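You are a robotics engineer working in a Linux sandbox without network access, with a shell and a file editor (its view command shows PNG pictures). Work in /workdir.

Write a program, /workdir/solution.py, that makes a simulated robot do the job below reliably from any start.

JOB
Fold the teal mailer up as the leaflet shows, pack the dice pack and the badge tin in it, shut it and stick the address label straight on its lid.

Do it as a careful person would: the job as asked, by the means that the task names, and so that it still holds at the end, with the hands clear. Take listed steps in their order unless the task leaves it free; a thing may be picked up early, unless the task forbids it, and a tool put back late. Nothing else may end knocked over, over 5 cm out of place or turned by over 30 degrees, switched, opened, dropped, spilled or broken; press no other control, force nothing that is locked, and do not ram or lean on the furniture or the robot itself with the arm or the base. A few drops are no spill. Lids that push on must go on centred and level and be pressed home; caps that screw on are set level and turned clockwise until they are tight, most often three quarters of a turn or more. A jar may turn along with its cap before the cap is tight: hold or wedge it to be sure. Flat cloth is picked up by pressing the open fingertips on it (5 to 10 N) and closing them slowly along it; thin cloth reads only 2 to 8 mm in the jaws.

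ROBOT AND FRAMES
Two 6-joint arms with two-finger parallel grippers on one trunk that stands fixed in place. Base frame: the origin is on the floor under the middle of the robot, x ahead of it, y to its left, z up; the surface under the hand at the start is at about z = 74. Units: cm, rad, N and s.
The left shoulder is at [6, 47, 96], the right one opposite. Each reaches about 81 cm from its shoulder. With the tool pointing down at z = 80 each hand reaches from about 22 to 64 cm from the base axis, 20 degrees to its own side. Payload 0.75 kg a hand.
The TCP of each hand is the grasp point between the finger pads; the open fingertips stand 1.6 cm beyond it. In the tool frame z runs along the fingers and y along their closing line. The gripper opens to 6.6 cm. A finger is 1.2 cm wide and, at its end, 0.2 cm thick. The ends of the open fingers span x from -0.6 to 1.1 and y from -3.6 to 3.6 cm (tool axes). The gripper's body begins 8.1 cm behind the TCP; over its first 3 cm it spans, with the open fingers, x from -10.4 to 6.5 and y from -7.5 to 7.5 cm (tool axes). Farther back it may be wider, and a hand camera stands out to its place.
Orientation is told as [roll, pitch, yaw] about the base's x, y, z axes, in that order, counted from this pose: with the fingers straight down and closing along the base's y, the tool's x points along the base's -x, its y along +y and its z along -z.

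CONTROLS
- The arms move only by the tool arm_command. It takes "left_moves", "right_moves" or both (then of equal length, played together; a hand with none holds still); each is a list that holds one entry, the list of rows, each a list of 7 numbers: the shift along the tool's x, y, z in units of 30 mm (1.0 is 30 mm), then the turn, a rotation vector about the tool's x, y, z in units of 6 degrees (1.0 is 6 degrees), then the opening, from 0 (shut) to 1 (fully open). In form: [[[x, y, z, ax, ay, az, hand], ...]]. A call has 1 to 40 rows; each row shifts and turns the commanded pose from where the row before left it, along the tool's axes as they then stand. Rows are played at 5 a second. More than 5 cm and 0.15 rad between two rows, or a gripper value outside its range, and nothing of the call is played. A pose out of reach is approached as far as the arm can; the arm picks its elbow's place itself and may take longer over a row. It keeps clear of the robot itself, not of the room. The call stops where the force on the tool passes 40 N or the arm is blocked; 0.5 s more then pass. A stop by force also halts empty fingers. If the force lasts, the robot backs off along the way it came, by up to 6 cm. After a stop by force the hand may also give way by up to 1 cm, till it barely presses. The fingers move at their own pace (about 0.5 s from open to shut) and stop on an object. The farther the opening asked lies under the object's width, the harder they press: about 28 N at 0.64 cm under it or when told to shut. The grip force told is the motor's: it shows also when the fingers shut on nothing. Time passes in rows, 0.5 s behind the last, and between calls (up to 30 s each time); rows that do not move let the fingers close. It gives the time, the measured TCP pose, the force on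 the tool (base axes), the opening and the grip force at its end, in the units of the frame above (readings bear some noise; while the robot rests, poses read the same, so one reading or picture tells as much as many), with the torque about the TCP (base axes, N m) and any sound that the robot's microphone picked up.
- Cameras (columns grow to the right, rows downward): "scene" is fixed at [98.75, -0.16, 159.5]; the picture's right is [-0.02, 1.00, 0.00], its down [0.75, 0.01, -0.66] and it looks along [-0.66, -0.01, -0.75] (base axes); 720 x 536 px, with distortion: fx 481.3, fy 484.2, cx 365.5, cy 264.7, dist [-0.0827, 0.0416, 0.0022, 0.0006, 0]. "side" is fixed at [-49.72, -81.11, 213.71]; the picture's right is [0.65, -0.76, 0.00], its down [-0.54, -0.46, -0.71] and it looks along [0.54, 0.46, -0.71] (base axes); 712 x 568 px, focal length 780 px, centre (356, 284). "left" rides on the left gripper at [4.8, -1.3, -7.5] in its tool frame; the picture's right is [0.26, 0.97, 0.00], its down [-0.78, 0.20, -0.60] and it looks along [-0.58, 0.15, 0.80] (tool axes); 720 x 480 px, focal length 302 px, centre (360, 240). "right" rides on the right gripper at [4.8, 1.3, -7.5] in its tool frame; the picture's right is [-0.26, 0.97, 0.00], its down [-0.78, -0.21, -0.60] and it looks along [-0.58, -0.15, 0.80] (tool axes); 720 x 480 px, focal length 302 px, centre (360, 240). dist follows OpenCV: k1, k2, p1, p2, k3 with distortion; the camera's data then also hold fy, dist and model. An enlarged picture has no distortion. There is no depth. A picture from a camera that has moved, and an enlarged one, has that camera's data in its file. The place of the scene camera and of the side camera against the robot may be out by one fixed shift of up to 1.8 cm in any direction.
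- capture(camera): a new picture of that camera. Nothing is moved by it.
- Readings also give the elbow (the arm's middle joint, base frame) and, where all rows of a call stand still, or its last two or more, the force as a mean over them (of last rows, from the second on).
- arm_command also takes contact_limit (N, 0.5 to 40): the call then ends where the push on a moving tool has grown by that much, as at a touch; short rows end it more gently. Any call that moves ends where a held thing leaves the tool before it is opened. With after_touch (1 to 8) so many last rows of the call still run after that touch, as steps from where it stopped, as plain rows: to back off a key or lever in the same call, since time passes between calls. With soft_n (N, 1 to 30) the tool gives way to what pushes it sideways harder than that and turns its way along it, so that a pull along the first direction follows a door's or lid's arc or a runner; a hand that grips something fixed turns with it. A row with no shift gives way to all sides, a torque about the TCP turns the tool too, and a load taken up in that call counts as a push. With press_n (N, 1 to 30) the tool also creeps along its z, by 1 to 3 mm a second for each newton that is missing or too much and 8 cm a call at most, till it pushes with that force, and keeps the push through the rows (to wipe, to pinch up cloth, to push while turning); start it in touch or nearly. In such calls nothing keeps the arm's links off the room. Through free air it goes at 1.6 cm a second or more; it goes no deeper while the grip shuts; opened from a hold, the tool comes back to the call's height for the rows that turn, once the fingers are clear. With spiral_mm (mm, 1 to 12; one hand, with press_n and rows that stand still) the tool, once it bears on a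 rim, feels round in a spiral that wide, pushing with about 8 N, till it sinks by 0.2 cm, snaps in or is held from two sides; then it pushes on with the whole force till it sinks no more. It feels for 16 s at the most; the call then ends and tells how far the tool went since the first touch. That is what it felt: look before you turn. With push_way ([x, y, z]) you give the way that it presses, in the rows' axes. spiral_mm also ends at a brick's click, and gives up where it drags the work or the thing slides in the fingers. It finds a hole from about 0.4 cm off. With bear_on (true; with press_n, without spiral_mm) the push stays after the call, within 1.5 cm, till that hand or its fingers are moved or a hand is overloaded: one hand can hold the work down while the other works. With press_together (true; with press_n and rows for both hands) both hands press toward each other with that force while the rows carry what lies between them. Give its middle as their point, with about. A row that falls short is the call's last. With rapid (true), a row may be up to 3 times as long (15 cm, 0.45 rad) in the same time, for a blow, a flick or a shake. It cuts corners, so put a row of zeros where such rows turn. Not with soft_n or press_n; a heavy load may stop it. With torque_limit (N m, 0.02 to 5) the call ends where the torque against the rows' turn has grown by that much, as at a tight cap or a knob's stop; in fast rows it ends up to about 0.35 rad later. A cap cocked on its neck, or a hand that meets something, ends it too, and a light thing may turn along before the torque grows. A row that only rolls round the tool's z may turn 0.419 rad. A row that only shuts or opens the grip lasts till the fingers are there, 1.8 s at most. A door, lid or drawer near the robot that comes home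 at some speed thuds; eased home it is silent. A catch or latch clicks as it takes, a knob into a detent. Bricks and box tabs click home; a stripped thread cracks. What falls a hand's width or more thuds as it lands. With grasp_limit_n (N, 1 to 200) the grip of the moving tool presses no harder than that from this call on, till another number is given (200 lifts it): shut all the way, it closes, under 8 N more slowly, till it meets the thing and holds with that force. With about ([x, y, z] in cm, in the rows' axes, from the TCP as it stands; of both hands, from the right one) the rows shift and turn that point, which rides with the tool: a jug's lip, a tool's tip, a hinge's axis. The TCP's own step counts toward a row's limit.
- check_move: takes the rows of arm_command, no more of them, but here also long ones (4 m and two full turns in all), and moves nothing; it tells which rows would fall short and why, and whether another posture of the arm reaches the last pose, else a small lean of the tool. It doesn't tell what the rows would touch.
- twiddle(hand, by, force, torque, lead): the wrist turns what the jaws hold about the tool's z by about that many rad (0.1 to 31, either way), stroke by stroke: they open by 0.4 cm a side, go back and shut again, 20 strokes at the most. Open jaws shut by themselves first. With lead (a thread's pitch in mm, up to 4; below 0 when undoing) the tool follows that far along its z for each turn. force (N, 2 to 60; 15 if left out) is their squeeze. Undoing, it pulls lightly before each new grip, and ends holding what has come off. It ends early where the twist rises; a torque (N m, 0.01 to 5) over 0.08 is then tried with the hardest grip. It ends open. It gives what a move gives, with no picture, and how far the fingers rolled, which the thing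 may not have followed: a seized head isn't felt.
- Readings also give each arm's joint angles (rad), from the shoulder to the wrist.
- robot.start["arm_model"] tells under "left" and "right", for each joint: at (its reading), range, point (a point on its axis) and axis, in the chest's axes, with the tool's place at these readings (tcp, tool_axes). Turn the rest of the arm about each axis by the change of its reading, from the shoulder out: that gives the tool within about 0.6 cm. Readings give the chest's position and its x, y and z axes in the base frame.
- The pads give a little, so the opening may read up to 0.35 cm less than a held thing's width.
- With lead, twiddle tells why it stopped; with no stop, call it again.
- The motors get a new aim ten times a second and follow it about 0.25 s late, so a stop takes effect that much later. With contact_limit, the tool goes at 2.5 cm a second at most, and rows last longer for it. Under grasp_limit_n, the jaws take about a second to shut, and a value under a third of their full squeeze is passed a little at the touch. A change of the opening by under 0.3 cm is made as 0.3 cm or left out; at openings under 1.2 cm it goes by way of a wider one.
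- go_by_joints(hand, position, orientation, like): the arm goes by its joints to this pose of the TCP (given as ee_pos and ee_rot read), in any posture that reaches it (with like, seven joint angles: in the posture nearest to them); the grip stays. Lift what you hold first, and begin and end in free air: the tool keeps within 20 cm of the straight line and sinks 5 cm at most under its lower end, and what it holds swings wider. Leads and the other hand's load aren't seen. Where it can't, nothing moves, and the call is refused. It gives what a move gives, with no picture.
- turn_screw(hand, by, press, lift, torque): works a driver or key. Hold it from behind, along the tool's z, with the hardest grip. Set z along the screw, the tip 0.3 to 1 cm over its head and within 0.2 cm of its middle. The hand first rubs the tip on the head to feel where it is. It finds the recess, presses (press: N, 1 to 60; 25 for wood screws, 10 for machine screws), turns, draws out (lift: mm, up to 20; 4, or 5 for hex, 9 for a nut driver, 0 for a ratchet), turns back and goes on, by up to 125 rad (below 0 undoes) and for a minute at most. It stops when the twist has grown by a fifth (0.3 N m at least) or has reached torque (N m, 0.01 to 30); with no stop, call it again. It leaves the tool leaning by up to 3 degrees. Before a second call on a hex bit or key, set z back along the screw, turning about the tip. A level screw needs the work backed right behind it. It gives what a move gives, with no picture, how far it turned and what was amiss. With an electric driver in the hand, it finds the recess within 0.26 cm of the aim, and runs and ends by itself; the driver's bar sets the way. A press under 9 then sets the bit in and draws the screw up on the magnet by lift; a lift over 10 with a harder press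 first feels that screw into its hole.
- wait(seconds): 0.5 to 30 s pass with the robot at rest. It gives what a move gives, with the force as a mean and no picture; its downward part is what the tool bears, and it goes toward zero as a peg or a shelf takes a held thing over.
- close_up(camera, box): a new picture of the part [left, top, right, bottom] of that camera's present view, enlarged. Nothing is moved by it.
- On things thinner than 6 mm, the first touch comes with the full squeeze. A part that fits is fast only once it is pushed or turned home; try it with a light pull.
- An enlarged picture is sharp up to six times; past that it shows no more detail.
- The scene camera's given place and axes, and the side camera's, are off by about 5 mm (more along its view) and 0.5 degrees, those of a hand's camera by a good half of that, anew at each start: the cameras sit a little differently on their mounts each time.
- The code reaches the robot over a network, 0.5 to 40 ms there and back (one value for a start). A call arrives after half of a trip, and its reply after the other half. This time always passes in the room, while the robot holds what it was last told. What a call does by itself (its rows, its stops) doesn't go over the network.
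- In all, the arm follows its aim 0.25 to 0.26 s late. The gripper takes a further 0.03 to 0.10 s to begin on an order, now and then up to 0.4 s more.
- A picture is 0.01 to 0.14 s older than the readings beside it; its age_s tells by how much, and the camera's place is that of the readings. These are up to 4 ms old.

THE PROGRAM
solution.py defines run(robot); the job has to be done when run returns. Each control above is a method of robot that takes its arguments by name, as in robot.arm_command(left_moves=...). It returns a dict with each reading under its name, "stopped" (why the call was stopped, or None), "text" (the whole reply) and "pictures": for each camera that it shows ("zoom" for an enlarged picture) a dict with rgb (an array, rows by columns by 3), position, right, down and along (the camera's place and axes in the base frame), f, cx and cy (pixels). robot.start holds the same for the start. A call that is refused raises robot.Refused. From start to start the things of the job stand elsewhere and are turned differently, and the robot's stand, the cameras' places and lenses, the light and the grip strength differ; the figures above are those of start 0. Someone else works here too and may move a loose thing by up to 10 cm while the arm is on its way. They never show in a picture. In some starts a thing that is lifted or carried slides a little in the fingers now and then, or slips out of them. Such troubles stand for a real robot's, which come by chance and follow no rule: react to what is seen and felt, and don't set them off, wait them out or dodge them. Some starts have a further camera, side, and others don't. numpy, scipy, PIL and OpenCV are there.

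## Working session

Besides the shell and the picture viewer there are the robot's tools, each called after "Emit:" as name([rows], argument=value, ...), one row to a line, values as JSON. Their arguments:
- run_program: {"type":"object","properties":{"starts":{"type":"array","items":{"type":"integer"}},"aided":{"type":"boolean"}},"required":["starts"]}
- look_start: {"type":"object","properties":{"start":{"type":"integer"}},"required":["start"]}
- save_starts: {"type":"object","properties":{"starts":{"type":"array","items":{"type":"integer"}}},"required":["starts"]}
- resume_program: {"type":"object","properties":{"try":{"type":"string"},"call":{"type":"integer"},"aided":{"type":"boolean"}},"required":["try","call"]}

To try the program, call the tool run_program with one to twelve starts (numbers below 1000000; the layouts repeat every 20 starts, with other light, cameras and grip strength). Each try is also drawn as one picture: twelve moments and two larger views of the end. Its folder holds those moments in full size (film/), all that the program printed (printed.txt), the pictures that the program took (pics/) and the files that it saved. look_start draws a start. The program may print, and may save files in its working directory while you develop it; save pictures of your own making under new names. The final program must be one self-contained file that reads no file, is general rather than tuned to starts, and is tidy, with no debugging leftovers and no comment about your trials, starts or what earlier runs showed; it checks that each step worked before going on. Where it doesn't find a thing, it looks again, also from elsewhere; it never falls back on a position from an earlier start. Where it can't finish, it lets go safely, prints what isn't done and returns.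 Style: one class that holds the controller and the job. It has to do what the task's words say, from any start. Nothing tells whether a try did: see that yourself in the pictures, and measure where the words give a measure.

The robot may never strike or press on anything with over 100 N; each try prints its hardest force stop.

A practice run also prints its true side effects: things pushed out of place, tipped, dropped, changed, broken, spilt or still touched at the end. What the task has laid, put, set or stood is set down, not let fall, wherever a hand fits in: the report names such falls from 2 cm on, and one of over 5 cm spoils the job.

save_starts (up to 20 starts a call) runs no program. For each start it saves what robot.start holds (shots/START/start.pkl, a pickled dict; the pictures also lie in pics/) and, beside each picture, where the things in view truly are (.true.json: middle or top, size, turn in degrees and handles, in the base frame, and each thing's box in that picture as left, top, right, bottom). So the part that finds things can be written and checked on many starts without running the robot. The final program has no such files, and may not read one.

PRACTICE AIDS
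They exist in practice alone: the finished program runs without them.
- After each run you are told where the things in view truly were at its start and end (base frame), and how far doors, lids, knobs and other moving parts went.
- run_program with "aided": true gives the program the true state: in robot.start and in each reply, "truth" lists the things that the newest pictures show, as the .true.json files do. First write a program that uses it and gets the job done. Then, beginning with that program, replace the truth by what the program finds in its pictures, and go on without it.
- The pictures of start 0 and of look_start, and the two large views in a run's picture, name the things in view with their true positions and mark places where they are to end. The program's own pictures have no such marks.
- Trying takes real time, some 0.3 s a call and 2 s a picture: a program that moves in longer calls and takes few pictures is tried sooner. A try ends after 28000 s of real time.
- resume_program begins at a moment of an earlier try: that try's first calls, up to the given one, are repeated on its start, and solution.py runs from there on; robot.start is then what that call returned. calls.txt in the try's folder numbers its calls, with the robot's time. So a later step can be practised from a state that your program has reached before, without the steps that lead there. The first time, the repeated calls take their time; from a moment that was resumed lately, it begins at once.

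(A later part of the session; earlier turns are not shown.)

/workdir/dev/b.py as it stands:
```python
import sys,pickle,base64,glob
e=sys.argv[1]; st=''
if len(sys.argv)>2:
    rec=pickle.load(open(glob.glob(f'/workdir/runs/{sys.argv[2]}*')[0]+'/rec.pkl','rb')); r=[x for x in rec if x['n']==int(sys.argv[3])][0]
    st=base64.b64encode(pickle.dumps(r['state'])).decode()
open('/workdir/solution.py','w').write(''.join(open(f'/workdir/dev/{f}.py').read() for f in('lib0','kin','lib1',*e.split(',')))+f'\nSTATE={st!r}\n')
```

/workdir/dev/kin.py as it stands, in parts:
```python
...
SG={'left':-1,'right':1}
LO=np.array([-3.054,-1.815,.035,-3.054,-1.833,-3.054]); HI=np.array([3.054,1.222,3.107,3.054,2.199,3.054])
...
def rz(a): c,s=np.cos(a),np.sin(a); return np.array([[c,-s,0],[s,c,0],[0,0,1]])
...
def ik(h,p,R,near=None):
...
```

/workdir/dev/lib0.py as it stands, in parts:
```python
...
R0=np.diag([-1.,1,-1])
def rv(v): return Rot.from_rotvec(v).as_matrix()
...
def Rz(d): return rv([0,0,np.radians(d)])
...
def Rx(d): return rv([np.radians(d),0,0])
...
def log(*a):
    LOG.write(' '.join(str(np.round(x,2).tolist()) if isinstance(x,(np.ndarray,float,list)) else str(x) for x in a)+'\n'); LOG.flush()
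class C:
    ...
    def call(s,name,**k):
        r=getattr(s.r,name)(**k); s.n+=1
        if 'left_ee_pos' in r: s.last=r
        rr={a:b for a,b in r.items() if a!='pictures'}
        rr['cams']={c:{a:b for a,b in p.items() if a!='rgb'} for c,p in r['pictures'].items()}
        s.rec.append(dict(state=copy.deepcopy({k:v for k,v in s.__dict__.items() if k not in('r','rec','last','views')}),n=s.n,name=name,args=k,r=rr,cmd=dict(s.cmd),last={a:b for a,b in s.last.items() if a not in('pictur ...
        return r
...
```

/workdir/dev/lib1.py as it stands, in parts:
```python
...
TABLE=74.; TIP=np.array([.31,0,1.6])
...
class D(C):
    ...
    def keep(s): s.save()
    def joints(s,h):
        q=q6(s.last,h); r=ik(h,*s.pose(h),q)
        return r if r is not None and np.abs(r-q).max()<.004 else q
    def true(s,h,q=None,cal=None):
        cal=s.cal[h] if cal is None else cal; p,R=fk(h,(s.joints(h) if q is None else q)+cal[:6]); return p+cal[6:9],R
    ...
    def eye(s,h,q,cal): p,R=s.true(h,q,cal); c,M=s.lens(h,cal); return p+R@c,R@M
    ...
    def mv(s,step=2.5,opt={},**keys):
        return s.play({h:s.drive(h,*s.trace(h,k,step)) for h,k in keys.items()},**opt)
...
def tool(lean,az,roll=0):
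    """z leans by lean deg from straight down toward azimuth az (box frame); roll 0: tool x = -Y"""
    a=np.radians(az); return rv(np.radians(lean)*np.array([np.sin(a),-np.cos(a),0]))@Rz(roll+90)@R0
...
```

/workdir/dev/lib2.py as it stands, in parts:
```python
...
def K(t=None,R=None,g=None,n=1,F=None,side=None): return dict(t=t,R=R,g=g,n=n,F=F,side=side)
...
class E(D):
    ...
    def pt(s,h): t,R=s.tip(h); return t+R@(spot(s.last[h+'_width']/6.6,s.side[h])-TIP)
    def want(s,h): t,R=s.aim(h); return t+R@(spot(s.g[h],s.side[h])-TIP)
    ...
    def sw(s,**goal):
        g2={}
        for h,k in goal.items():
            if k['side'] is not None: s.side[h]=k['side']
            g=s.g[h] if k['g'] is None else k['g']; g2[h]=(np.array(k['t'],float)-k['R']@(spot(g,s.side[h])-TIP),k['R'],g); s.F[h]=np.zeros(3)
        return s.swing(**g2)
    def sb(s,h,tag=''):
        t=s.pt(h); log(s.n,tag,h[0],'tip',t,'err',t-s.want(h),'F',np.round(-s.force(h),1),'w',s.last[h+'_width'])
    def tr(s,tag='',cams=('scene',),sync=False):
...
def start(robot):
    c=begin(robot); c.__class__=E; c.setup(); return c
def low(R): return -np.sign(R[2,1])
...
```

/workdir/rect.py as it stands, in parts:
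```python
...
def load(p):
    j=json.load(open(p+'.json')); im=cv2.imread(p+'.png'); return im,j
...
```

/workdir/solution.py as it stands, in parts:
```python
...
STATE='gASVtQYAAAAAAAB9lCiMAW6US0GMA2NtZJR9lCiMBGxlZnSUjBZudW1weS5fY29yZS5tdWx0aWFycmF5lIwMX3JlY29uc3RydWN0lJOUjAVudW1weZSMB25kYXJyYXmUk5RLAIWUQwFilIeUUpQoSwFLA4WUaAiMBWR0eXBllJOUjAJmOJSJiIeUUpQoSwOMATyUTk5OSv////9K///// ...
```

```bash
cd /workdir
python3 - <<'EOF'
import json,glob,numpy as np
for i in range(20):
    T={}
    for f in glob.glob(f'shots/{i}/pics/*.true.json'):
        for t in json.load(open(f))['things']: T[t['name']]=t
    g=lambda n:(T[n]['centre'][:2],T[n]['yaw']) if n in T else None
    print(i,g('teal mailer'),g('dice pack'),g('badge tin')[0] if g('badge tin') else None,g('address label'),len(glob.glob(f'shots/{i}/pics/*.png')))
EOF
cat > dev/e7.py <<'EOF'
def hand(s): return 'right' if s>0 else 'left'
def inw(s,lean,roll=0): return tool(lean,180 if s>0 else 0,roll)
def unflip(c):
    for h in H:
        if c.q[h][4]<0:
            c.mv(**{h:[K(c.want(h)+[0,0,8])]})
            q=ik(h,[33,-24.*SG[h],98],R0); c.call('go_by_joints',hand=h,position=[33,-24.*SG[h],98],orientation=[0,0,0],like=list(map(float,np.insert(q,2,0))))
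            c.cmd[h]=(np.array([33,-24.*SG[h],98]),R0); c.q[h]=c.joints(h); log('unflip',c.q[h])
def drag(c,goal,X=7,lean=30):
    c.sw(**{hand(s):K((s*X,0,8),inw(s,lean),0,side=0) for s in(-1,1)})
    c.mv(**{hand(s):[K((s*X,0,1.5)),K((s*X,0,.35),n=2),K(F=(0,0,-5))] for s in(-1,1)})
    o,B=c.B(); d=B.T@np.r_[np.array(goal[:2])-c.box[:2],0]; a=goal[2]-c.box[2]; n=int(max(2,np.linalg.norm(d)/.8,abs(a)/.06))
    c.mv(**{hand(s):[K(d*u+rz(a*u)@[s*X,0,.35],rz(a*u)@inw(s,lean)) for u in np.arange(1,n+1)/n] for s in(-1,1)})
    for h in H: c.sb(h)
    c.box=np.array(goal,float)
    c.mv(**{hand(s):[K(F=0),K((s*X,0,1.5),n=2),K((s*(X+3),0,7))] for s in(-1,1)})
    c.tr('dragged',sync=True)
def hold(c,s,p,lean=35,F=15):
    h=hand(s); c.mv(**{h:[K((*p,7),inw(s,lean),0,side=0),K((*p,1.3)),K((*p,.32),n=3),K(F=(0,0,-F))]})
def pry(c,h,hinge,d,L,top=50,lean=20,N=5.5,g=.6,z0=0):
    """hinge point, d = horizontal unit vector from edge toward hinge"""
    hinge=np.array(hinge,float); d=np.array(d,float); Z=np.array([0,0,1.]); az=np.degrees(np.arctan2(d[1],d[0]))
    R=tool(lean,az,az if abs(az)<100 else az-180); e=hinge-d*L
    c.mv(**{h:[K(e-d*1+Z*4,R,g,side=low(R)),K(e-d*1+Z*.8),K(e-d*.9+Z*.05,n=3,F=-3*Z),K(e-d*.05+Z*.05,n=2),K(F=d*N-2*Z)]}); c.sb(h,'edge')
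    arc=lambda a:K(hinge-d*(L+.05)*np.cos(a)+Z*(.1+(L+.05)*np.sin(a)),F=N*(d*np.cos(a)-Z*np.sin(a)))
    c.mv(**{h:[arc(a) for a in np.radians(np.linspace(6,top,7))]}); c.sb(h,'up'); c.tr('pried')
    p=c.want(h); c.mv(**{h:[K(F=0),K(p-d*2.5+Z*.3)]}); c.tr('let go')
def run(robot):
    c=start(robot)
    try:
        c.tr('start'); unflip(c)
        drag(c,[31,0,-np.pi/2]); log('MARK',c.n)
        hold(c,1,(5,3))
        pry(c,'left',(-8.22,17.6,0),(1,0,0),4.92,top=55); log('MARK',c.n)
    finally: c.keep()
EOF
python3 dev/b.py lib2,e7 010 20
```

```text
0 ([31.5, -7.6], -61.0) ([35.1, 44.7], 44.0) [57.7, 34.7] ([46.2, -41.4], -125.0) 4
1 ([33.0, -3.9], -124.0) ([53.3, 37.1], 18.0) [53.7, 27.9] ([40.5, -47.0], -75.0) 4
2 ([25.8, 1.8], -92.0) ([52.6, 45.3], 52.0) [37.6, 32.7] ([46.3, -43.8], -101.0) 4
3 ([28.5, 1.1], -72.0) ([57.3, 46.5], -69.0) [42.8, 43.5] ([38.6, -39.0], -59.0) 4
4 ([28.6, -1.1], -97.0) ([24.8, 27.8], 49.0) [40.3, 39.6] ([55.6, -47.4], -110.0) 4
5 ([29.9, 8.6], -57.0) ([63.8, 30.3], 175.0) [62.4, 37.4] ([57.3, -33.1], -76.0) 4
6 ([32.2, -1.2], -113.0) ([42.4, 33.5], 9.0) [57.3, 32.7] ([37.5, -49.5], -79.0) 4
7 ([31.4, 11.4], -105.0) ([63.4, 46.9], 8.0) [38.7, 37.7] ([55.1, -38.6], -109.0) 4
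8 ([32.4, -6.8], -72.0) ([41.3, 38.0], 121.0) [61.4, 34.7] ([53.5, -45.6], -117.0) 4
9 ([26.7, 5.5], -69.0) ([58.9, 33.6], 150.0) [47.9, 32.9] ([58.4, -42.9], -69.0) 4
10 ([29.0, -1.2], -55.0) ([65.1, 36.8], -30.0) [55.4, 40.8] ([34.9, -33.3], -106.0) 4
11 ([33.8, -10.4], -67.0) ([42.5, 27.6], -16.0) [57.0, 22.4] ([33.0, -58.3], -80.0) 4
12 ([25.9, -0.2], -101.0) ([37.2, 44.0], 9.0) [55.6, 44.3] ([53.5, -39.3], -98.0) 4
13 ([29.9, 2.8], -116.0) ([37.8, 39.6], 93.0) [64.3, 34.7] ([43.0, -32.9], -124.0) 4
14 ([32.6, 1.7], -103.0) ([39.8, 39.2], -36.0) [49.3, 39.2] ([34.6, -36.4], -88.0) 4
15 ([31.8, -5.1], -112.0) ([36.4, 32.5], 113.0) [55.5, 29.0] ([41.0, -41.6], -119.0) 4
16 ([33.4, 6.7], -95.0) ([35.7, 42.9], -21.0) [61.4, 44.1] ([37.2, -42.1], -81.0) 4
17 ([27.7, -2.0], -76.0) ([38.9, 36.6], 100.0) [62.2, 31.9] ([45.2, -48.6], -107.0) 4
18 ([31.9, -10.8], -100.0) ([51.4, 22.6], 133.0) [57.1, 33.7] ([44.9, -55.4], -116.0) 4
19 ([26.3, 1.6], -94.0) ([56.9, 47.5], 98.0) [32.8, 37.9] ([34.3, -36.1], -107.0) 4
```

Emit:
resume_program(try="runs/010_start14", call=20, aided=true)

```text
start 14: the program ran to its end; ended at 65 s after 14 calls; force stops 0; side effects: mailer is still touched; picture: runs/015_start14/film.png
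truly, at the start (base frame, cm): teal mailer middle [32.6, 1.7, 74.1], turned -103.0 degrees; dice pack middle [39.8, 39.2, 74.9], turned -36.0 degrees; teal mailer inside top [33.0, 1.7, 74.3], turned -103.0 degrees; badge tin middle [49.3, 39.2, 74.8], turned -11.0 degrees; address label middle [34.6, -36.4, 81.5], turned -88.0 degrees; teal mailer right back ear middle [38.1, -11.1, 74.1], turned to 0.0 degrees (shut 90.0, open 0.0); teal mailer right outer wall middle [29.9, -10.3, 74.1], turned to -0.0 degrees (shut 90.0, open 0.0); teal mailer right wall top middle [29.2, -13.5, 74.1], turned to 0.0 degrees (shut 90.0, open 0.0); teal mailer right inner wall middle [28.5, -16.6, 74.1], turned to 0.0 degrees (shut 90.0, open 0.0); teal mailer back wall middle [40.7, -0.1, 74.1], turned to -0.0 degrees (shut 90.0, open 0.0); teal mailer right front ear middle [22.1, -7.6, 74.1], turned to -0.0 degrees (shut 90.0, open 0.0); teal mailer right lid wing middle [46.5, -12.0, 74.1], turned to 0.0 degrees (shut 90.0, open 0.0); teal mailer left inner wall middle [36.6, 20.1, 74.1], turned to 0.0 degrees (shut 90.0, open 0.0); teal mailer left wall top middle [35.9, 17.0, 74.1], turned to 0.0 degrees (shut 90.0, open 0.0); teal mailer lid middle [48.7, -1.8, 74.1], turned to -0.0 degrees (shut 90.0, open 0.0); teal mailer front wall middle [24.4, 3.5, 74.1], turned to 0.0 degrees (shut 90.0, open 0.0)
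truly, at the end (base frame, cm): teal mailer middle [32.2, 0.5, 74.1], turned -99.0 degrees; dice pack middle [39.8, 39.2, 74.9], turned -36.0 degrees; teal mailer inside top [32.6, 0.4, 74.3], turned -99.0 degrees; badge tin middle [49.3, 39.2, 74.8], turned -11.0 degrees; address label middle [34.6, -36.4, 81.5], turned -88.0 degrees; teal mailer left lid wing middle [50.3, 8.0, 74.2], turned to 0.8 degrees (shut 90.0, open 0.0); teal mailer right outer wall middle [30.2, -11.6, 74.1], turned to 0.0 degrees (shut 90.0, open 0.0); teal mailer right back ear middle [38.5, -12.0, 74.2], turned to 0.0 degrees (shut 90.0, open 0.0); teal mailer back wall middle [40.5, -0.8, 74.2], turned to 0.1 degrees (shut 90.0, open 0.0); teal mailer right wall top middle [29.7, -14.9, 74.2], turned to -0.0 degrees (shut 90.0, open 0.0); teal mailer left back ear middle [42.2, 10.4, 74.2], turned to 0.0 degrees (shut 90.0, open 0.0); teal mailer right front ear middle [22.3, -9.4, 74.2], turned to 0.0 degrees (shut 90.0, open 0.0); teal mailer front wall middle [24.0, 1.9, 74.2], turned to 0.1 degrees (shut 90.0, open 0.0); teal mailer right inner wall middle [29.2, -18.1, 74.2], turned to -0.0 degrees (shut 90.0, open 0.0); teal mailer right lid wing middle [46.9, -12.4, 74.2], turned to 0.0 degrees (shut 90.0, open 0.0); teal mailer lid middle [48.6, -2.2, 74.2], turned to -0.1 degrees (shut 90.0, open 0.0)
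truly, parts that move: teal mailer right back ear turns from 90 (shut) to 0 (open) degrees: 0 at the start, 0 to 0 on the way, 0 at the end; teal mailer right outer wall turns from 90 (shut) to 0 (open) degrees: -0 at the start, -0 to 0.1 on the way, 0 at the end; teal mailer right wall top turns from 90 (shut) to 0 (open) degrees: 0 at the start, 0 to 0 on the way, -0 at the end; teal mailer right inner wall turns from 90 (shut) to 0 (open) degrees: 0 at the start, 0 to 0 on the way, -0 at the end; teal mailer back wall turns from 90 (shut) to 0 (open) degrees: -0 at the start, -0 to 0.1 on the way, 0.1 at the end; teal mailer right front ear turns from 90 (shut) to 0 (open) degrees: -0 at the start, -0 to -0 on the way, 0 at the end; teal mailer right lid wing turns from 90 (shut) to 0 (open) degrees: 0 at the start, 0 to 0 on the way, 0 at the end; teal mailer left inner wall turns from 90 (shut) to 0 (open) degrees: 0 at the start, 0 to 0 on the way, -0 at the end
```

```bash
cd /workdir; dev/l
```

```text
/workdir/runs/015_start14
21 TRUTH start t 39.2 [32.6 1.7 74.1] -103.0 0 
gauge [-0.52 -0.03 0.01]
unflip [0.71 0.04 1.82 -0.01 1.3 0.71]
26  l tip [-5.77 -1.73 0.34] err [-0.79 0.47 -0.01] F [1.7 -0.4 -4.5] w 0.0
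26  r tip [8.59 0.2 0.23] err [-0.1 -0.63 -0.12] F [2.5 0.4 1.4] w 0.0
28 TRUTH dragged t 54.6 [32.1 0.5 74.2] -98.0 0 
MARK 28
30 edge l tip [-12.73 17.35 0.13] err [0.46 -0.25 0.08] F [5.6 -0.3 -6.9] w 4.13
31 up l tip [-9.0 15.94 3.9] err [2.08 -1.66 -0.27] F [0.1 0.0 -0.1] w 3.99
32 TRUTH pried t 64.0 [32.2 0.5 74.1] -99.0 0 llw=0.8
34 TRUTH let go t 65.4 [32.2 0.5 74.1] -99.0 0 llw=0.8
MARK 34
```

```bash
cd /workdir; python3 - <<'EOF'
s=open('dev/e7.py').read()
i=s.index('def run(robot)')
open('dev/e7.py','w').write(s[:i])
EOF
cat > dev/e8.py <<'EOF'
def run(robot):
    c=start(robot)
    try:
        h='left'; Z=np.array([0,0,1.]); d=np.array([1.,0,0]); e=np.array([-13.14,17.6,0]); R=tool(20,0); N=5.5
        c.tr('start',sync=True)
        c.mv(**{h:[K(e-d*1+Z*4,R,.6,side=low(R)),K(e-d*1+Z*.8),K(e-d*.9+Z*.05,n=3,F=-3*Z)]}); c.sb(h,'down')
        c.mv(**{h:[K(F=-8*Z,n=2)]}); c.sb(h,'down8')
        c.mv(**{h:[K(F=-3*Z,n=2),K(e-d*.05+Z*.05,n=2)]}); c.sb(h,'near'); c.tr('',('left',))
        c.mv(**{h:[K(F=d*N-3*Z)]}); c.sb(h,'edge'); c.tr('',('left',))
        for z in(.05,.15,.3,.5,.8,1.2,1.8,2.4):
            c.mv(**{h:[K(e+Z*z+d*(4.92-np.sqrt(4.92**2-z*z)),F=d*N-Z*N*z/4.92)]}); c.sb(h); c.tr('',('left',))
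    finally: c.keep()
EOF
python3 dev/b.py lib2,e7,e8 015 29
```

```text
(no output)
```

Emit:
resume_program(try="runs/015_start14", call=29, aided=true)

```text
start 14: the program ran to its end; ended at 72 s after 23 calls; force stops 0; side effects: mailer is still touched; picture: runs/016_start14/film.png
truly, at the start (base frame, cm): teal mailer middle [32.6, 1.7, 74.1], turned -103.0 degrees; dice pack middle [39.8, 39.2, 74.9], turned -36.0 degrees; teal mailer inside top [33.0, 1.7, 74.3], turned -103.0 degrees; badge tin middle [49.3, 39.2, 74.8], turned -11.0 degrees; address label middle [34.6, -36.4, 81.5], turned -88.0 degrees; teal mailer right back ear middle [38.1, -11.1, 74.1], turned to 0.0 degrees (shut 90.0, open 0.0); teal mailer right outer wall middle [29.9, -10.3, 74.1], turned to -0.0 degrees (shut 90.0, open 0.0); teal mailer right wall top middle [29.2, -13.5, 74.1], turned to 0.0 degrees (shut 90.0, open 0.0); teal mailer right inner wall middle [28.5, -16.6, 74.1], turned to 0.0 degrees (shut 90.0, open 0.0); teal mailer back wall middle [40.7, -0.1, 74.1], turned to -0.0 degrees (shut 90.0, open 0.0); teal mailer right front ear middle [22.1, -7.6, 74.1], turned to -0.0 degrees (shut 90.0, open 0.0); teal mailer right lid wing middle [46.5, -12.0, 74.1], turned to 0.0 degrees (shut 90.0, open 0.0); teal mailer left inner wall middle [36.6, 20.1, 74.1], turned to 0.0 degrees (shut 90.0, open 0.0); teal mailer left wall top middle [35.9, 17.0, 74.1], turned to 0.0 degrees (shut 90.0, open 0.0); teal mailer lid middle [48.7, -1.8, 74.1], turned to -0.0 degrees (shut 90.0, open 0.0); teal mailer front wall middle [24.4, 3.5, 74.1], turned to 0.0 degrees (shut 90.0, open 0.0)
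truly, at the end (base frame, cm): teal mailer middle [32.3, 0.5, 74.1], turned -100.0 degrees; dice pack middle [39.8, 39.2, 74.9], turned -36.0 degrees; teal mailer inside top [32.7, 0.4, 74.3], turned -100.0 degrees; badge tin middle [49.3, 39.2, 74.8], turned -11.0 degrees; address label middle [34.6, -36.4, 81.5], turned -88.0 degrees; teal mailer left lid wing middle [50.4, 8.0, 74.2], turned to 0.5 degrees (shut 90.0, open 0.0); teal mailer right outer wall middle [30.3, -11.6, 74.2], turned to 0.2 degrees (shut 90.0, open 0.0); teal mailer right back ear middle [38.5, -12.1, 74.2], turned to 0.0 degrees (shut 90.0, open 0.0); teal mailer back wall middle [40.6, -0.9, 74.2], turned to 0.0 degrees (shut 90.0, open 0.0); teal mailer lid middle [48.6, -2.2, 74.2], turned to -0.1 degrees (shut 90.0, open 0.0); teal mailer left back ear middle [42.3, 10.4, 74.2], turned to 0.2 degrees (shut 90.0, open 0.0); teal mailer right wall top middle [29.7, -14.9, 74.2], turned to -0.0 degrees (shut 90.0, open 0.0); teal mailer right front ear middle [22.3, -9.4, 74.2], turned to 0.0 degrees (shut 90.0, open 0.0); teal mailer front wall middle [24.1, 1.9, 74.2], turned to 0.1 degrees (shut 90.0, open 0.0); teal mailer tuck flap middle [56.3, -3.5, 74.2], turned to -0.0 degrees (shut 90.0, open 0.0); teal mailer right inner wall middle [29.2, -18.1, 74.2], turned to -0.0 degrees (shut 90.0, open 0.0)
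truly, parts that move: teal mailer right back ear turns from 90 (shut) to 0 (open) degrees: 0 at the start, 0 to 0 on the way, 0 at the end; teal mailer right outer wall turns from 90 (shut) to 0 (open) degrees: -0 at the start, -0 to 0.2 on the way, 0.2 at the end; teal mailer right wall top turns from 90 (shut) to 0 (open) degrees: 0 at the start, 0 to 0 on the way, -0 at the end; teal mailer right inner wall turns from 90 (shut) to 0 (open) degrees: 0 at the start, 0 to 0 on the way, -0 at the end; teal mailer back wall turns from 90 (shut) to 0 (open) degrees: -0 at the start, -0 to 0.2 on the way, 0 at the end; teal mailer right front ear turns from 90 (shut) to 0 (open) degrees: -0 at the start, -0 to -0 on the way, 0 at the end; teal mailer right lid wing turns from 90 (shut) to 0 (open) degrees: 0 at the start, 0 to 0 on the way, 0 at the end; teal mailer left inner wall turns from 90 (shut) to 0 (open) degrees: 0 at the start, 0 to 0 on the way, -0 at the end
```

```bash
cd /workdir; dev/l; dev/m . 3 400 crop=210,100,570,340 '0*left'
```

```text
/workdir/runs/016_start14
30 TRUTH start t 58.0 [32.1 0.5 74.1] -98.0 0 
31 down l tip [-14.45 17.37 0] err [-0.41 -0.23 -0.05] F [1.0 1.2 -2.9] w 3.99
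32 down8 l tip [-14.44 17.38 -0.03] err [-0.4 -0.22 -0.08] F [0.3 0.5 -3.3] w 3.95
33 near l tip [-14.14 17.62 -0.02] err [-0.95 0.02 -0.07] F [1.6 1.1 -3.3] w 4.03
34 TRUTH  t 64.0 [32.1 0.5 74.1] -98.0 0 
35 edge l tip [-12.88 17.55 0.04] err [0.31 -0.05 -0.01] F [6.8 1.5 -7.8] w 4.13
36 TRUTH  t 65.2 [32.1 0.5 74.1] -98.0 0 
37  l tip [-12.72 17.71 0.11] err [0.42 0.11 0.06] F [6.3 0.2 -7.5] w 4.13
38 TRUTH  t 66.0 [32.2 0.5 74.1] -99.0 0 llw=0.8
39  l tip [-12.68 17.79 0.18] err [0.46 0.19 0.03] F [5.9 -0.5 -7.3] w 4.13
40 TRUTH  t 66.8 [32.2 0.5 74.1] -99.0 0 llw=1.2
41  l tip [-7.69 15.03 1.38] err [5.44 -2.57 1.08] F [-1.2 0.1 2.0] w 3.99
42 TRUTH  t 67.8 [32.3 0.5 74.1] -100.0 0 
43  l tip [-8.22 15.39 1.52] err [4.9 -2.21 1.02] F [-0.3 0 0.6] w 3.99
44 TRUTH  t 68.6 [32.3 0.5 74.1] -100.0 0 
45  l tip [-8.21 15.43 1.86] err [4.86 -2.17 1.06] F [-0.2 0.1 -0.1] w 3.99
46 TRUTH  t 69.5 [32.3 0.5 74.1] -100.0 0 
47  l tip [-8.22 15.49 2.21] err [4.78 -2.11 1.01] F [-0.9 -1.1 0.7] w 3.99
48 TRUTH  t 70.3 [32.3 0.5 74.1] -100.0 0 
49  l tip [-8.39 15.25 2.39] err [4.41 -2.35 0.59] F [0.8 1.0 -0.7] w 3.99
50 TRUTH  t 71.1 [32.3 0.5 74.1] -100.0 0 
51  l tip [-8.11 15.13 2.89] err [4.41 -2.47 0.49] F [-0.4 -0.5 0.5] w 3.99
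52 TRUTH  t 72.0 [32.3 0.5 74.1] -100.0 0 
```

View /workdir/v/a.png

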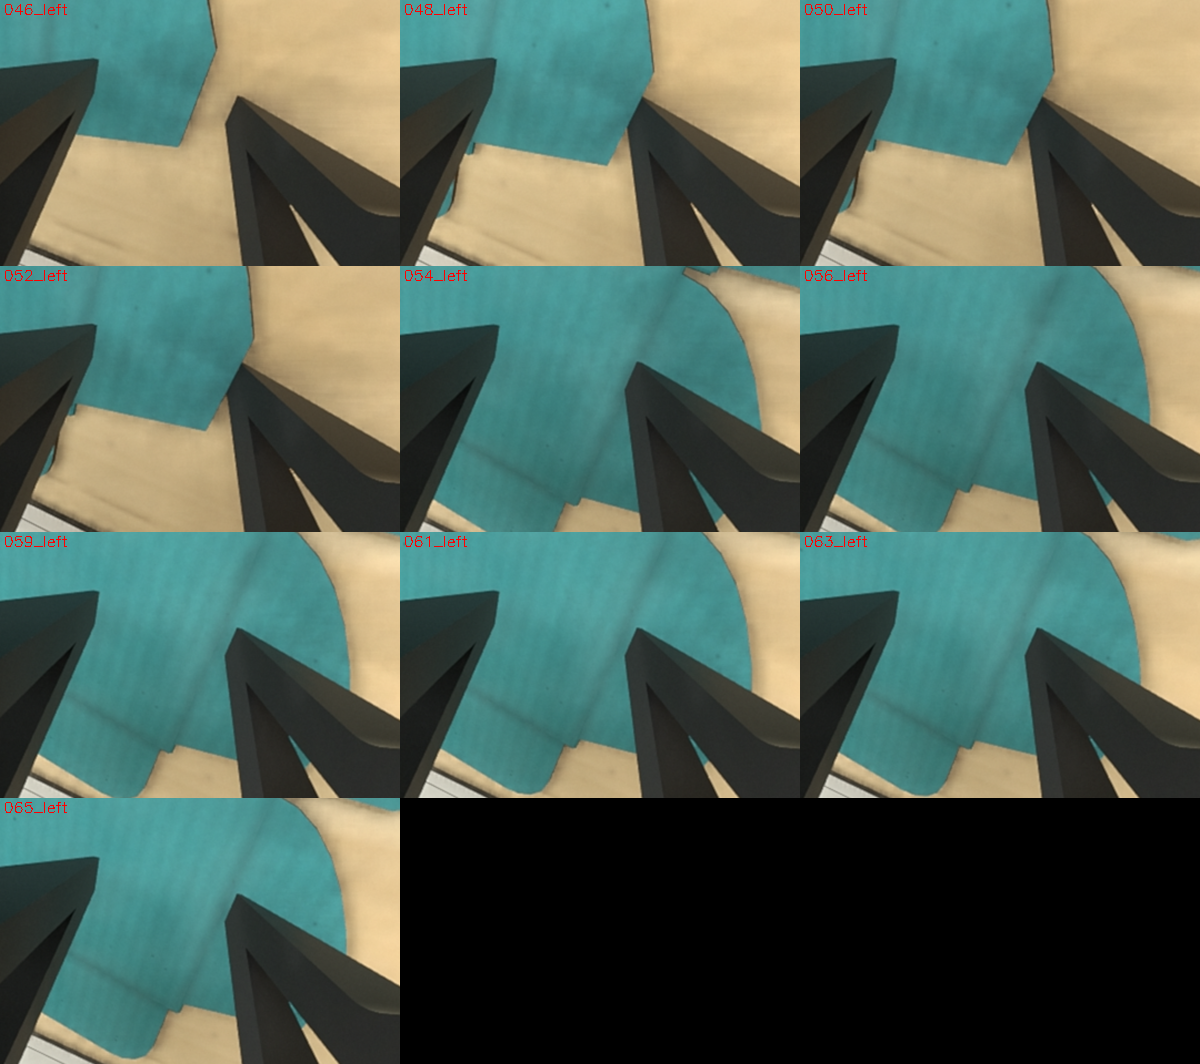

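```bash
cd /workdir; cat > dev/e8.py <<'EOF'
def trial(c,e,lean,N,name,L=4.92,top=1.3,n=4):
    h='left'; Z=np.array([0,0,1.]); d=np.array([1.,0,0]); e=np.array(e,float); R=tool(lean,0)
    c.mv(**{h:[K(e-d*1+Z*2,R,.3,side=c.sd),K(e-d*.8+Z*.6),K(e-d*.6,n=2,F=-3*Z),K(e-d*.1,F=d*N-4*Z,n=3)]}); a=c.pt(h)-e
    c.mv(**{h:[K(F=d*N-Z*1)]+[K(e+Z*z+d*(L-np.sqrt(L**2-z*z)),F=d*N-Z*N*z/L) for z in np.linspace(0,top,n+1)[1:]]}); b=c.pt(h)-e
    T={t['name']:t for t in c.call('capture',camera='scene')['truth']}; m=T['teal mailer']
    log(lean,N,'touch',a,'top',b,' '.join(f"{''.join(w[0] for w in k[12:].split())}={t['now']}" for k,t in T.items() if abs(t.get('now',0))>.5),m['centre'],m['yaw'])
    c.box=np.array([*m['centre'][:2],np.radians(m['yaw'])])+c.gauge
    c.mv(**{h:[K(e+Z*top,F=0),K(e-d*1.5+Z*top)]})
def run(robot):
    c=start(robot)
    try:
        c.sd=low(tool(20,0))
        c.mv(right=[K(F=0),K((5,3,2))]); hold(c,1,(5,15),F=18)
        c.tr('start',sync=True)
        for lean in(0,10,25,40,52):
            for N in(1.5,3,6): trial(c,(-13.14,17.6,0),lean,N,'wing')
    finally: c.keep()
EOF
python3 dev/b.py lib2,e7,e8 015 29
```

```text
(no output)
```

Emit:
resume_program(try="runs/015_start14", call=29, aided=true)

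```text
start 14: the program ran to its end; ended at 138 s after 63 calls; force stops 1, the hardest at 40 N; side effects: mailer lid is still touched; picture: runs/017_start14/film.png
truly, at the start (base frame, cm): teal mailer middle [32.6, 1.7, 74.1], turned -103.0 degrees; dice pack middle [39.8, 39.2, 74.9], turned -36.0 degrees; teal mailer inside top [33.0, 1.7, 74.3], turned -103.0 degrees; badge tin middle [49.3, 39.2, 74.8], turned -11.0 degrees; address label middle [34.6, -36.4, 81.5], turned -88.0 degrees; teal mailer right back ear middle [38.1, -11.1, 74.1], turned to 0.0 degrees (shut 90.0, open 0.0); teal mailer right outer wall middle [29.9, -10.3, 74.1], turned to -0.0 degrees (shut 90.0, open 0.0); teal mailer right wall top middle [29.2, -13.5, 74.1], turned to 0.0 degrees (shut 90.0, open 0.0); teal mailer right inner wall middle [28.5, -16.6, 74.1], turned to 0.0 degrees (shut 90.0, open 0.0); teal mailer back wall middle [40.7, -0.1, 74.1], turned to -0.0 degrees (shut 90.0, open 0.0); teal mailer right front ear middle [22.1, -7.6, 74.1], turned to -0.0 degrees (shut 90.0, open 0.0); teal mailer right lid wing middle [46.5, -12.0, 74.1], turned to 0.0 degrees (shut 90.0, open 0.0); teal mailer left inner wall middle [36.6, 20.1, 74.1], turned to 0.0 degrees (shut 90.0, open 0.0); teal mailer left wall top middle [35.9, 17.0, 74.1], turned to 0.0 degrees (shut 90.0, open 0.0); teal mailer lid middle [48.7, -1.8, 74.1], turned to -0.0 degrees (shut 90.0, open 0.0); teal mailer front wall middle [24.4, 3.5, 74.1], turned to 0.0 degrees (shut 90.0, open 0.0)
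truly, at the end (base frame, cm): teal mailer middle [32.9, 1.1, 74.2], turned -101.0 degrees; dice pack middle [39.8, 39.2, 74.9], turned -36.0 degrees; teal mailer inside top [33.3, 1.0, 74.3], turned -101.0 degrees; badge tin middle [49.3, 39.2, 74.8], turned -11.0 degrees; address label middle [34.6, -36.4, 81.5], turned -88.0 degrees; teal mailer right lid wing middle [47.1, -12.4, 74.2], turned to 0.5 degrees (shut 90.0, open 0.0); teal mailer lid middle [49.1, -2.2, 74.1], turned to 0.1 degrees (shut 90.0, open 0.0); teal mailer left lid wing middle [51.1, 7.3, 75.7], turned to 46.7 degrees (shut 90.0, open 0.0); teal mailer right back ear middle [38.7, -11.7, 74.2], turned to 0.3 degrees (shut 90.0, open 0.0); teal mailer back wall middle [41.1, -0.6, 74.2], turned to -0.1 degrees (shut 90.0, open 0.0); teal mailer tuck flap middle [56.8, -3.8, 74.2], turned to 0.1 degrees (shut 90.0, open 0.0); teal mailer left back ear middle [43.2, 10.6, 74.2], turned to 0.1 degrees (shut 90.0, open 0.0); teal mailer right outer wall middle [30.5, -11.0, 74.2], turned to 0.2 degrees (shut 90.0, open 0.0); teal mailer right wall top middle [29.8, -14.2, 74.2], turned to -0.0 degrees (shut 90.0, open 0.0); teal mailer left inner wall middle [36.7, 19.5, 74.2], turned to -0.0 degrees (shut 90.0, open 0.0); teal mailer left wall top middle [36.0, 16.4, 74.2], turned to -0.0 degrees (shut 90.0, open 0.0)
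truly, parts that move: teal mailer right back ear turns from 90 (shut) to 0 (open) degrees: 0 at the start, 0 to 0.3 on the way, 0.3 at the end; teal mailer right outer wall turns from 90 (shut) to 0 (open) degrees: -0 at the start, -0 to 0.2 on the way, 0.2 at the end; teal mailer right wall top turns from 90 (shut) to 0 (open) degrees: 0 at the start, 0 to 0 on the way, -0 at the end; teal mailer right inner wall turns from 90 (shut) to 0 (open) degrees: 0 at the start, 0 to 0 on the way, 0 at the end; teal mailer back wall turns from 90 (shut) to 0 (open) degrees: -0 at the start, -0.1 to -0 on the way, -0.1 at the end; teal mailer right front ear turns from 90 (shut) to 0 (open) degrees: -0 at the start, -0 to -0 on the way, 0 at the end; teal mailer right lid wing turns from 90 (shut) to 0 (open) degrees: 0 at the start, 0 to 0.5 on the way, 0.5 at the end; teal mailer left inner wall turns from 90 (shut) to 0 (open) degrees: 0 at the start, 0 to 0 on the way, -0 at the end
```

```bash
cd /workdir; dev/l
```

```text
/workdir/runs/017_start14
32 TRUTH start t 63.0 [32.2 0.7 74.2] -98.0 0 
0 1.5 touch [-0.46 0.17 0.18] top [1.56 -0.72 1.4]  [32.2 0.7 74.2] -98.0
0 3 touch [0.2 -0.17 0.18] top [2.94 -1.45 1.48]  [32.2 0.7 74.2] -98.0
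0 6 touch [0.29 -0.13 0.05] top [0.68 0.04 1.57] llw=16.1 [32.3 0.7 74.2] -99.0
10 1.5 touch [-0.53 -0.15 -0.02] top [0.24 -0.14 1.2] llw=14.7 [32.4 0.7 74.2] -99.0
10 3 touch [0.14 -0.29 -0.01] top [0.29 -0.27 1.16] llw=14.4 [32.4 0.7 74.2] -99.0
10 6 touch [0.25 -0.14 -0.07] top [0.57 0 1.43] llw=18.0 [32.5 0.8 74.2] -100.0
25 1.5 touch [-0.69 0.2 0.01] top [0.4 -0.19 1.35] llw=18.3 [32.5 0.8 74.2] -100.0
25 3 touch [0.26 -0.42 0.02] top [0.69 -0.04 1.6] llw=22.8 [32.7 0.9 74.2] -101.0
25 6 touch [0.43 -0.44 0.05] top [3.91 -1.42 2.21] llw=64.9 [32.8 1.0 74.2] -101.0
40 1.5 touch [-0.91 0.02 0.02] top [0.7 0.16 1.68] llw=51.0 [32.8 1.0 74.2] -101.0
40 3 touch [-0.49 0.1 0.02] top [1.86 -0.65 1.66] llw=63.9 [32.8 1.0 74.2] -101.0
40 6 touch [2.97 -1.38 0.05] top [3.87 -1.4 1.98] llw=95.7 [32.8 1.0 74.2] -101.0
STOP stopped in row 9 (left hand): the force on the tool passed its limit at 40 N (the readings are from after the stop); the commanded pose is now the measured one
52 1.5 touch [-1.22 0.13 0.05] top [-0.5 0.51 2.81] llw=46.7 [32.9 1.1 74.2] -101.0
52 3 touch [-0.1 -0.29 0.71] top [0.63 0.01 3.17] llw=46.7 [32.9 1.1 74.2] -101.0
52 6 touch [1.79 -0.83 1.26] top [2.57 -1.03 3.19] llw=50.2 [32.9 1.1 74.2] -102.0
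```

```bash
cd /workdir
cat > dev/model.py <<'EOF'
def mirror(half): return half+[(-x,y) for x,y in half[::-1]]
def make_panels():
    P={'base':(None,0,0,mirror([(9.33,-5.4),(9.33,5.4)])),
       'front':('base',(0,-5.4),(-1,0,0),mirror([(1.0,-11.28),(9,-11.28),(9,-5.4)])+[(-.9,-10.8),(-.5,-10.4),(.5,-10.4),(.9,-10.8)]),
       'back':('base',(0,5.4),(1,0,0),mirror([(9,5.4),(9,11.29)])),
       'lid':('back',(0,11.29),(1,0,0),mirror([(8.22,11.29),(8.22,21.73)])),
       'tuck':('lid',(0,21.73),(1,0,0),mirror([(7.67,21.73),(7.67,25),(7.4,26),(6.67,26.73),(5.67,27)]))}
    for s,n in((-1,'L'),(1,'R')):
        f=lambda pts:[(s*x,y) for x,y in pts][::s]
        ear=[(9,5.74),(13.45,5.74),(13.9,6.1),(13.9,9.5),(11.3,10.95),(9,11.05)]
        P['fear'+n]=('front',(9*s,0),(0,-s,0),f([(x,-y) for x,y in ear[::-1]]))
        P['bear'+n]=('back',(9*s,0),(0,-s,0),f(ear))
        P['outer'+n]=('base',(9.33*s,0),(0,-s,0),f([(9.33,-5.51),(15.23,-5.51),(15.23,5.51),(9.33,5.51)]))
        P['top'+n]=('outer'+n,(15.23*s,0),(0,-s,0),f([(15.23,-5.08),(15.92,-5.08),(15.92,5.08),(15.23,5.08)]))
        side=[(21.57,1.9),(21.92,2),(21.92,3.75),(21.57,3.85),(21.57,4.8),(15.92,5.06)]
        P['inner'+n]=('top'+n,(15.92*s,0),(0,-s,0),f([(x,-y) for x,y in side[::-1]]+side))
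        P['wing'+n]=('lid',(8.22*s,0),(0,-s,0),f([(8.22,11.4),(9.32,11.87),(10.44,12.56),(11.9,14.11),(13.14,16.02),(13.14,19.3),(8.22,21.06)]))
    return P
PANELS=make_panels()
def frames(a):
    F={}
    for n,(par,pt,ax,poly) in PANELS.items():
        if par is None: F[n]=(np.eye(3),np.zeros(3)); continue
        R,t=F[par]; Q=rv(np.array(ax)*np.radians(a.get(n,0))); p=np.array([*pt,.15]); F[n]=(R@Q,t+R@(p-Q@p))
    return F
def place(a,n,x,y,z=.15): R,t=frames(a)[n]; return t+R@[x,y,z]
EOF
cat > dev/geom.py <<'EOF'
from scipy.spatial import cKDTree
def _box(x,y,z,d=.6):
    g=np.stack(np.meshgrid(*[np.linspace(a,b,max(2,int(abs(b-a)/d)+1)) for a,b in(x,y,z)],indexing='ij'),-1); m=np.ones(g.shape[:3],bool); m[1:-1,1:-1,1:-1]=0; return g[m]
def hand_pts(h,g):
    P={}
    for s in(1,-1):
        F=[]
        for d in np.arange(0,9.7,.4):
            e=min(d,6.7); F.append(_box((-.18-.33*e,.8+.22*e),(g*3.3+.06*e,g*3.3+.25+.3*e),(1.6-d,1.6-d),.5)*[1,s,1])
        F=np.vstack(F); P['tip%+d'%s]=F[F[:,2]>.5]; P['fing%+d'%s]=F[F[:,2]<=.5]
    P['rail']=_box((-1.8,1.8),(-7.5,7.5),(-10.8,-8.1)); P['body']=_box((-3,3),(-3,3),(-23,-10.8),1)
    P['cam']=_box((2,6.5),(1.28*SG[h]-1.5,1.28*SG[h]+1.5),(-10.5,-7.4)); P['big']=np.vstack([_box((-10.4,-6),(-2.3,2.3),(-13,-8.1)),_box((-6,-2),(-2,2),(-14,-11))])
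    return P
def poly_dist(P,poly):
    A=np.array(poly,float); B=np.roll(A,-1,0); E=B-A; Q=P[:,None,:2]-A; t=np.clip((Q*E).sum(2)/(E*E).sum(1),0,1); d=np.linalg.norm(Q-t[...,None]*E,axis=2).min(1)
    y=P[:,1:2]; ins=(((A[:,1]>y)!=(B[:,1]>y))&(P[:,:1]<A[:,0]+(y-A[:,1])*E[:,0]/(E[:,1]+1e-12))).sum(1)%2==1
    return np.hypot(np.where(ins,0,d),P[:,2]-.15)-.15
def clear(hands,a,box=(31,0,-np.pi/2),lim=1.):
    """hands: h->(centre tip,R,g) in box frame; returns list of close pairs"""
    out={}; W={}; F=frames(a); B=rz(box[2])
    for h,(t,R,g) in hands.items():
        W[h]={k:(v-TIP)@R.T+t for k,v in hand_pts(h,g).items()}
        for k,P in W[h].items():
            if not k.startswith('tip'):
                out[h[0],k,'table']=P[:,2].min()
                for n,(Q,o) in F.items(): out[h[0],k,n]=poly_dist((P-o)@Q,PANELS[n][3]).min()
            X=P@B.T+[box[0],box[1],TABLE]
            out[h[0],k,'platform']=np.hypot(np.maximum(X[:,0]-18,0),np.maximum(X[:,2]-83.3,0)).min()
            out[h[0],k,'leaflet']=(62+.25*(X[:,2]-74)-X[:,0]).min()
    if len(W)==2:
        for k,P in W['left'].items():
            T=cKDTree(P)
            for j,Q in W['right'].items(): out['l',k,'r'+j]=T.query(Q)[0].min()-.3
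    return {k:round(float(v),1) for k,v in out.items() if v<lim}
EOF
cat > dev/off.py <<'EOF'
import os; os.chdir('/tmp'); STATE=''
for f in('lib0','kin','lib1','lib2','model','geom','e7'): exec(open(f'/workdir/dev/{f}.py').read())
def reach(h,t,R,box=(31,0,-np.pi/2),near=None):
    B=rz(box[2]); q=ik(h,np.array([box[0],box[1],TABLE])+B@(np.array(t)-R@TIP),B@R,near)
    return None if q is None else np.round(q,2).tolist()+([] if ((q>LO)&(q<HI)).all() else ['LIMIT'])
def sweep(gen,box=(31,0,-np.pi/2),lim=1.):
    best={}; near={}
    for tag,hands,a in gen:
        for k,v in clear(hands,a,box,lim).items():
            if k not in best or v<best[k][0]: best[k]=(v,tag)
        for h,(t,R,g) in hands.items():
            q=reach(h,t,R,box,near[h][-1] if h in near else None)
            if q is None: print('UNREACH',h,tag)
            else: near.setdefault(h,[]).append(np.array(q[:6]))
    print('  ',{'/'.join(k):v for k,v in best.items()})
    for h,Q in near.items(): Q=np.array(Q); print('  ',h,Q.min(0).tolist(),Q.max(0).tolist())
EOF
cat > t.py <<'EOF'
exec(open('/workdir/dev/off.py').read())
def back(hp,hR):
    for ph in range(0,151,10):
        w=np.interp(ph,[0,30,80],[40,40,0]); a=dict(back=ph,wingL=w); t=place(a,'wingL',-10.3,17.3)
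        yield ph,dict(left=(t,Rx(ph)@tool(90-w,0),.05),right=(np.array([*hp,.3]),hR,0)),a
for hp,lean,yaw in(((7.8,-4.3),45,0),((7.8,-4.3),45,-20),((7.8,-4.3),48,-10),((7.8,-4.3),48,10)):
    print(hp,lean,yaw); sweep(back(hp,Rz(yaw)@tool(lean,180)),(32,0,-np.pi/2))
EOF
python3 t.py
```

```text
(7.8, -4.3) 45 0
   {'l/fing+1/wingL': (0.1, 0), 'l/fing-1/wingL': (0.1, 0), 'r/fing+1/base': (0.9, 0), 'r/fing+1/front': (1.0, 0), 'r/fing-1/table': (0.7, 0), 'r/fing-1/base': (0.4, 0), 'r/fing-1/front': (0.5, 0), 'r/fing-1/fearR': (0.7, 0), 'r/fing-1/outerR': (0.5, 0), 'r/big/wingR': (0.5, 110), 'r/rail/wingR': (-0.1, 130), 'r/fing+1/wingR': (-0.1, 130), 'r/cam/wingR': (0.3, 150), 'l/rail/table': (-1.1, 150), 'l/cam/table': (0.6, 150), 'l/cam/innerL': (0.3, 150), 'l/big/platform': (0.0, 150), 'r/fing-1/wingR': (0.2, 150)}
   left [0.42, 0.6, 1.47, 1.26, 0.56, -3.05] [0.63, 0.89, 2.3, 2.24, 1.6, 3.0]
   right [0.83, 0.59, 2.18, 2.02, 0.56, -1.09] [0.83, 0.59, 2.18, 2.02, 0.56, -1.09]
(7.8, -4.3) 45 -20
   {'l/fing+1/wingL': (0.1, 0), 'l/fing-1/wingL': (0.1, 0), 'r/fing+1/base': (0.9, 0), 'r/fing+1/front': (0.9, 0), 'r/fing-1/table': (0.7, 0), 'r/fing-1/base': (0.4, 0), 'r/fing-1/front': (0.4, 0), 'r/fing-1/fearR': (0.5, 0), 'r/fing-1/outerR': (0.4, 0), 'r/cam/platform': (0.9, 0), 'r/rail/wingR': (-0.1, 130), 'r/rail/lid': (0.8, 130), 'r/fing+1/wingR': (-0.1, 140), 'l/rail/table': (-1.1, 150), 'l/cam/table': (0.6, 150), 'l/cam/innerL': (0.3, 150), 'l/big/platform': (0.0, 150), 'r/fing-1/wingR': (0.5, 150), 'r/cam/wingR': (0.7, 150)}
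   left [0.42, 0.6, 1.47, 1.26, 0.56, -3.05] [0.63, 0.89, 2.3, 2.24, 1.6, 3.0]
   right [0.98, 0.56, 2.28, 2.77, 0.5, -1.42] [0.98, 0.56, 2.28, 2.77, 0.5, -1.42]
(7.8, -4.3) 48 -10
   {'l/fing+1/wingL': (0.1, 0), 'l/fing-1/wingL': (0.1, 0), 'r/fing+1/base': (0.9, 0), 'r/fing+1/front': (0.9, 0), 'r/fing+1/outerR': (1.0, 0), 'r/fing-1/table': (0.6, 0), 'r/fing-1/base': (0.3, 0), 'r/fing-1/front': (0.4, 0), 'r/fing-1/fearR': (0.5, 0), 'r/fing-1/outerR': (0.4, 0), 'r/rail/innerR': (0.9, 0), 'r/rail/wingR': (-0.1, 130), 'r/fing+1/wingR': (-0.1, 140), 'l/rail/table': (-1.1, 150), 'l/cam/table': (0.6, 150), 'l/cam/innerL': (0.3, 150), 'l/big/platform': (0.0, 150), 'r/fing-1/wingR': (0.7, 150), 'r/cam/wingR': (0.3, 150)}
   left [0.42, 0.6, 1.47, 1.26, 0.56, -3.05] [0.63, 0.89, 2.3, 2.24, 1.6, 3.0]
   right [0.88, 0.59, 2.26, 2.44, 0.6, -1.32] [0.88, 0.59, 2.26, 2.44, 0.6, -1.32]
(7.8, -4.3) 48 10
   {'l/fing+1/wingL': (0.1, 0), 'l/fing-1/wingL': (0.1, 0), 'r/fing+1/base': (0.9, 0), 'r/fing+1/front': (1.0, 0), 'r/fing-1/table': (0.6, 0), 'r/fing-1/base': (0.3, 0), 'r/fing-1/front': (0.6, 0), 'r/fing-1/fearR': (0.9, 0), 'r/fing-1/outerR': (0.4, 0), 'r/rail/innerR': (0.9, 0), 'r/big/wingR': (0.1, 80), 'r/fing+1/wingR': (-0.1, 130), 'r/rail/wingR': (-0.1, 120), 'r/cam/wingR': (0.0, 140), 'l/rail/table': (-1.1, 150), 'l/cam/table': (0.6, 150), 'l/cam/innerL': (0.3, 150), 'l/big/platform': (0.0, 150), 'r/fing-1/wingR': (0.4, 150)}
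   left [0.42, 0.6, 1.47, 1.26, 0.56, -3.05] [0.63, 0.89, 2.3, 2.24, 1.6, 3.0]
   right [0.76, 0.64, 2.11, 1.77, 0.68, -1.04] [0.76, 0.64, 2.11, 1.77, 0.68, -1.04]
```

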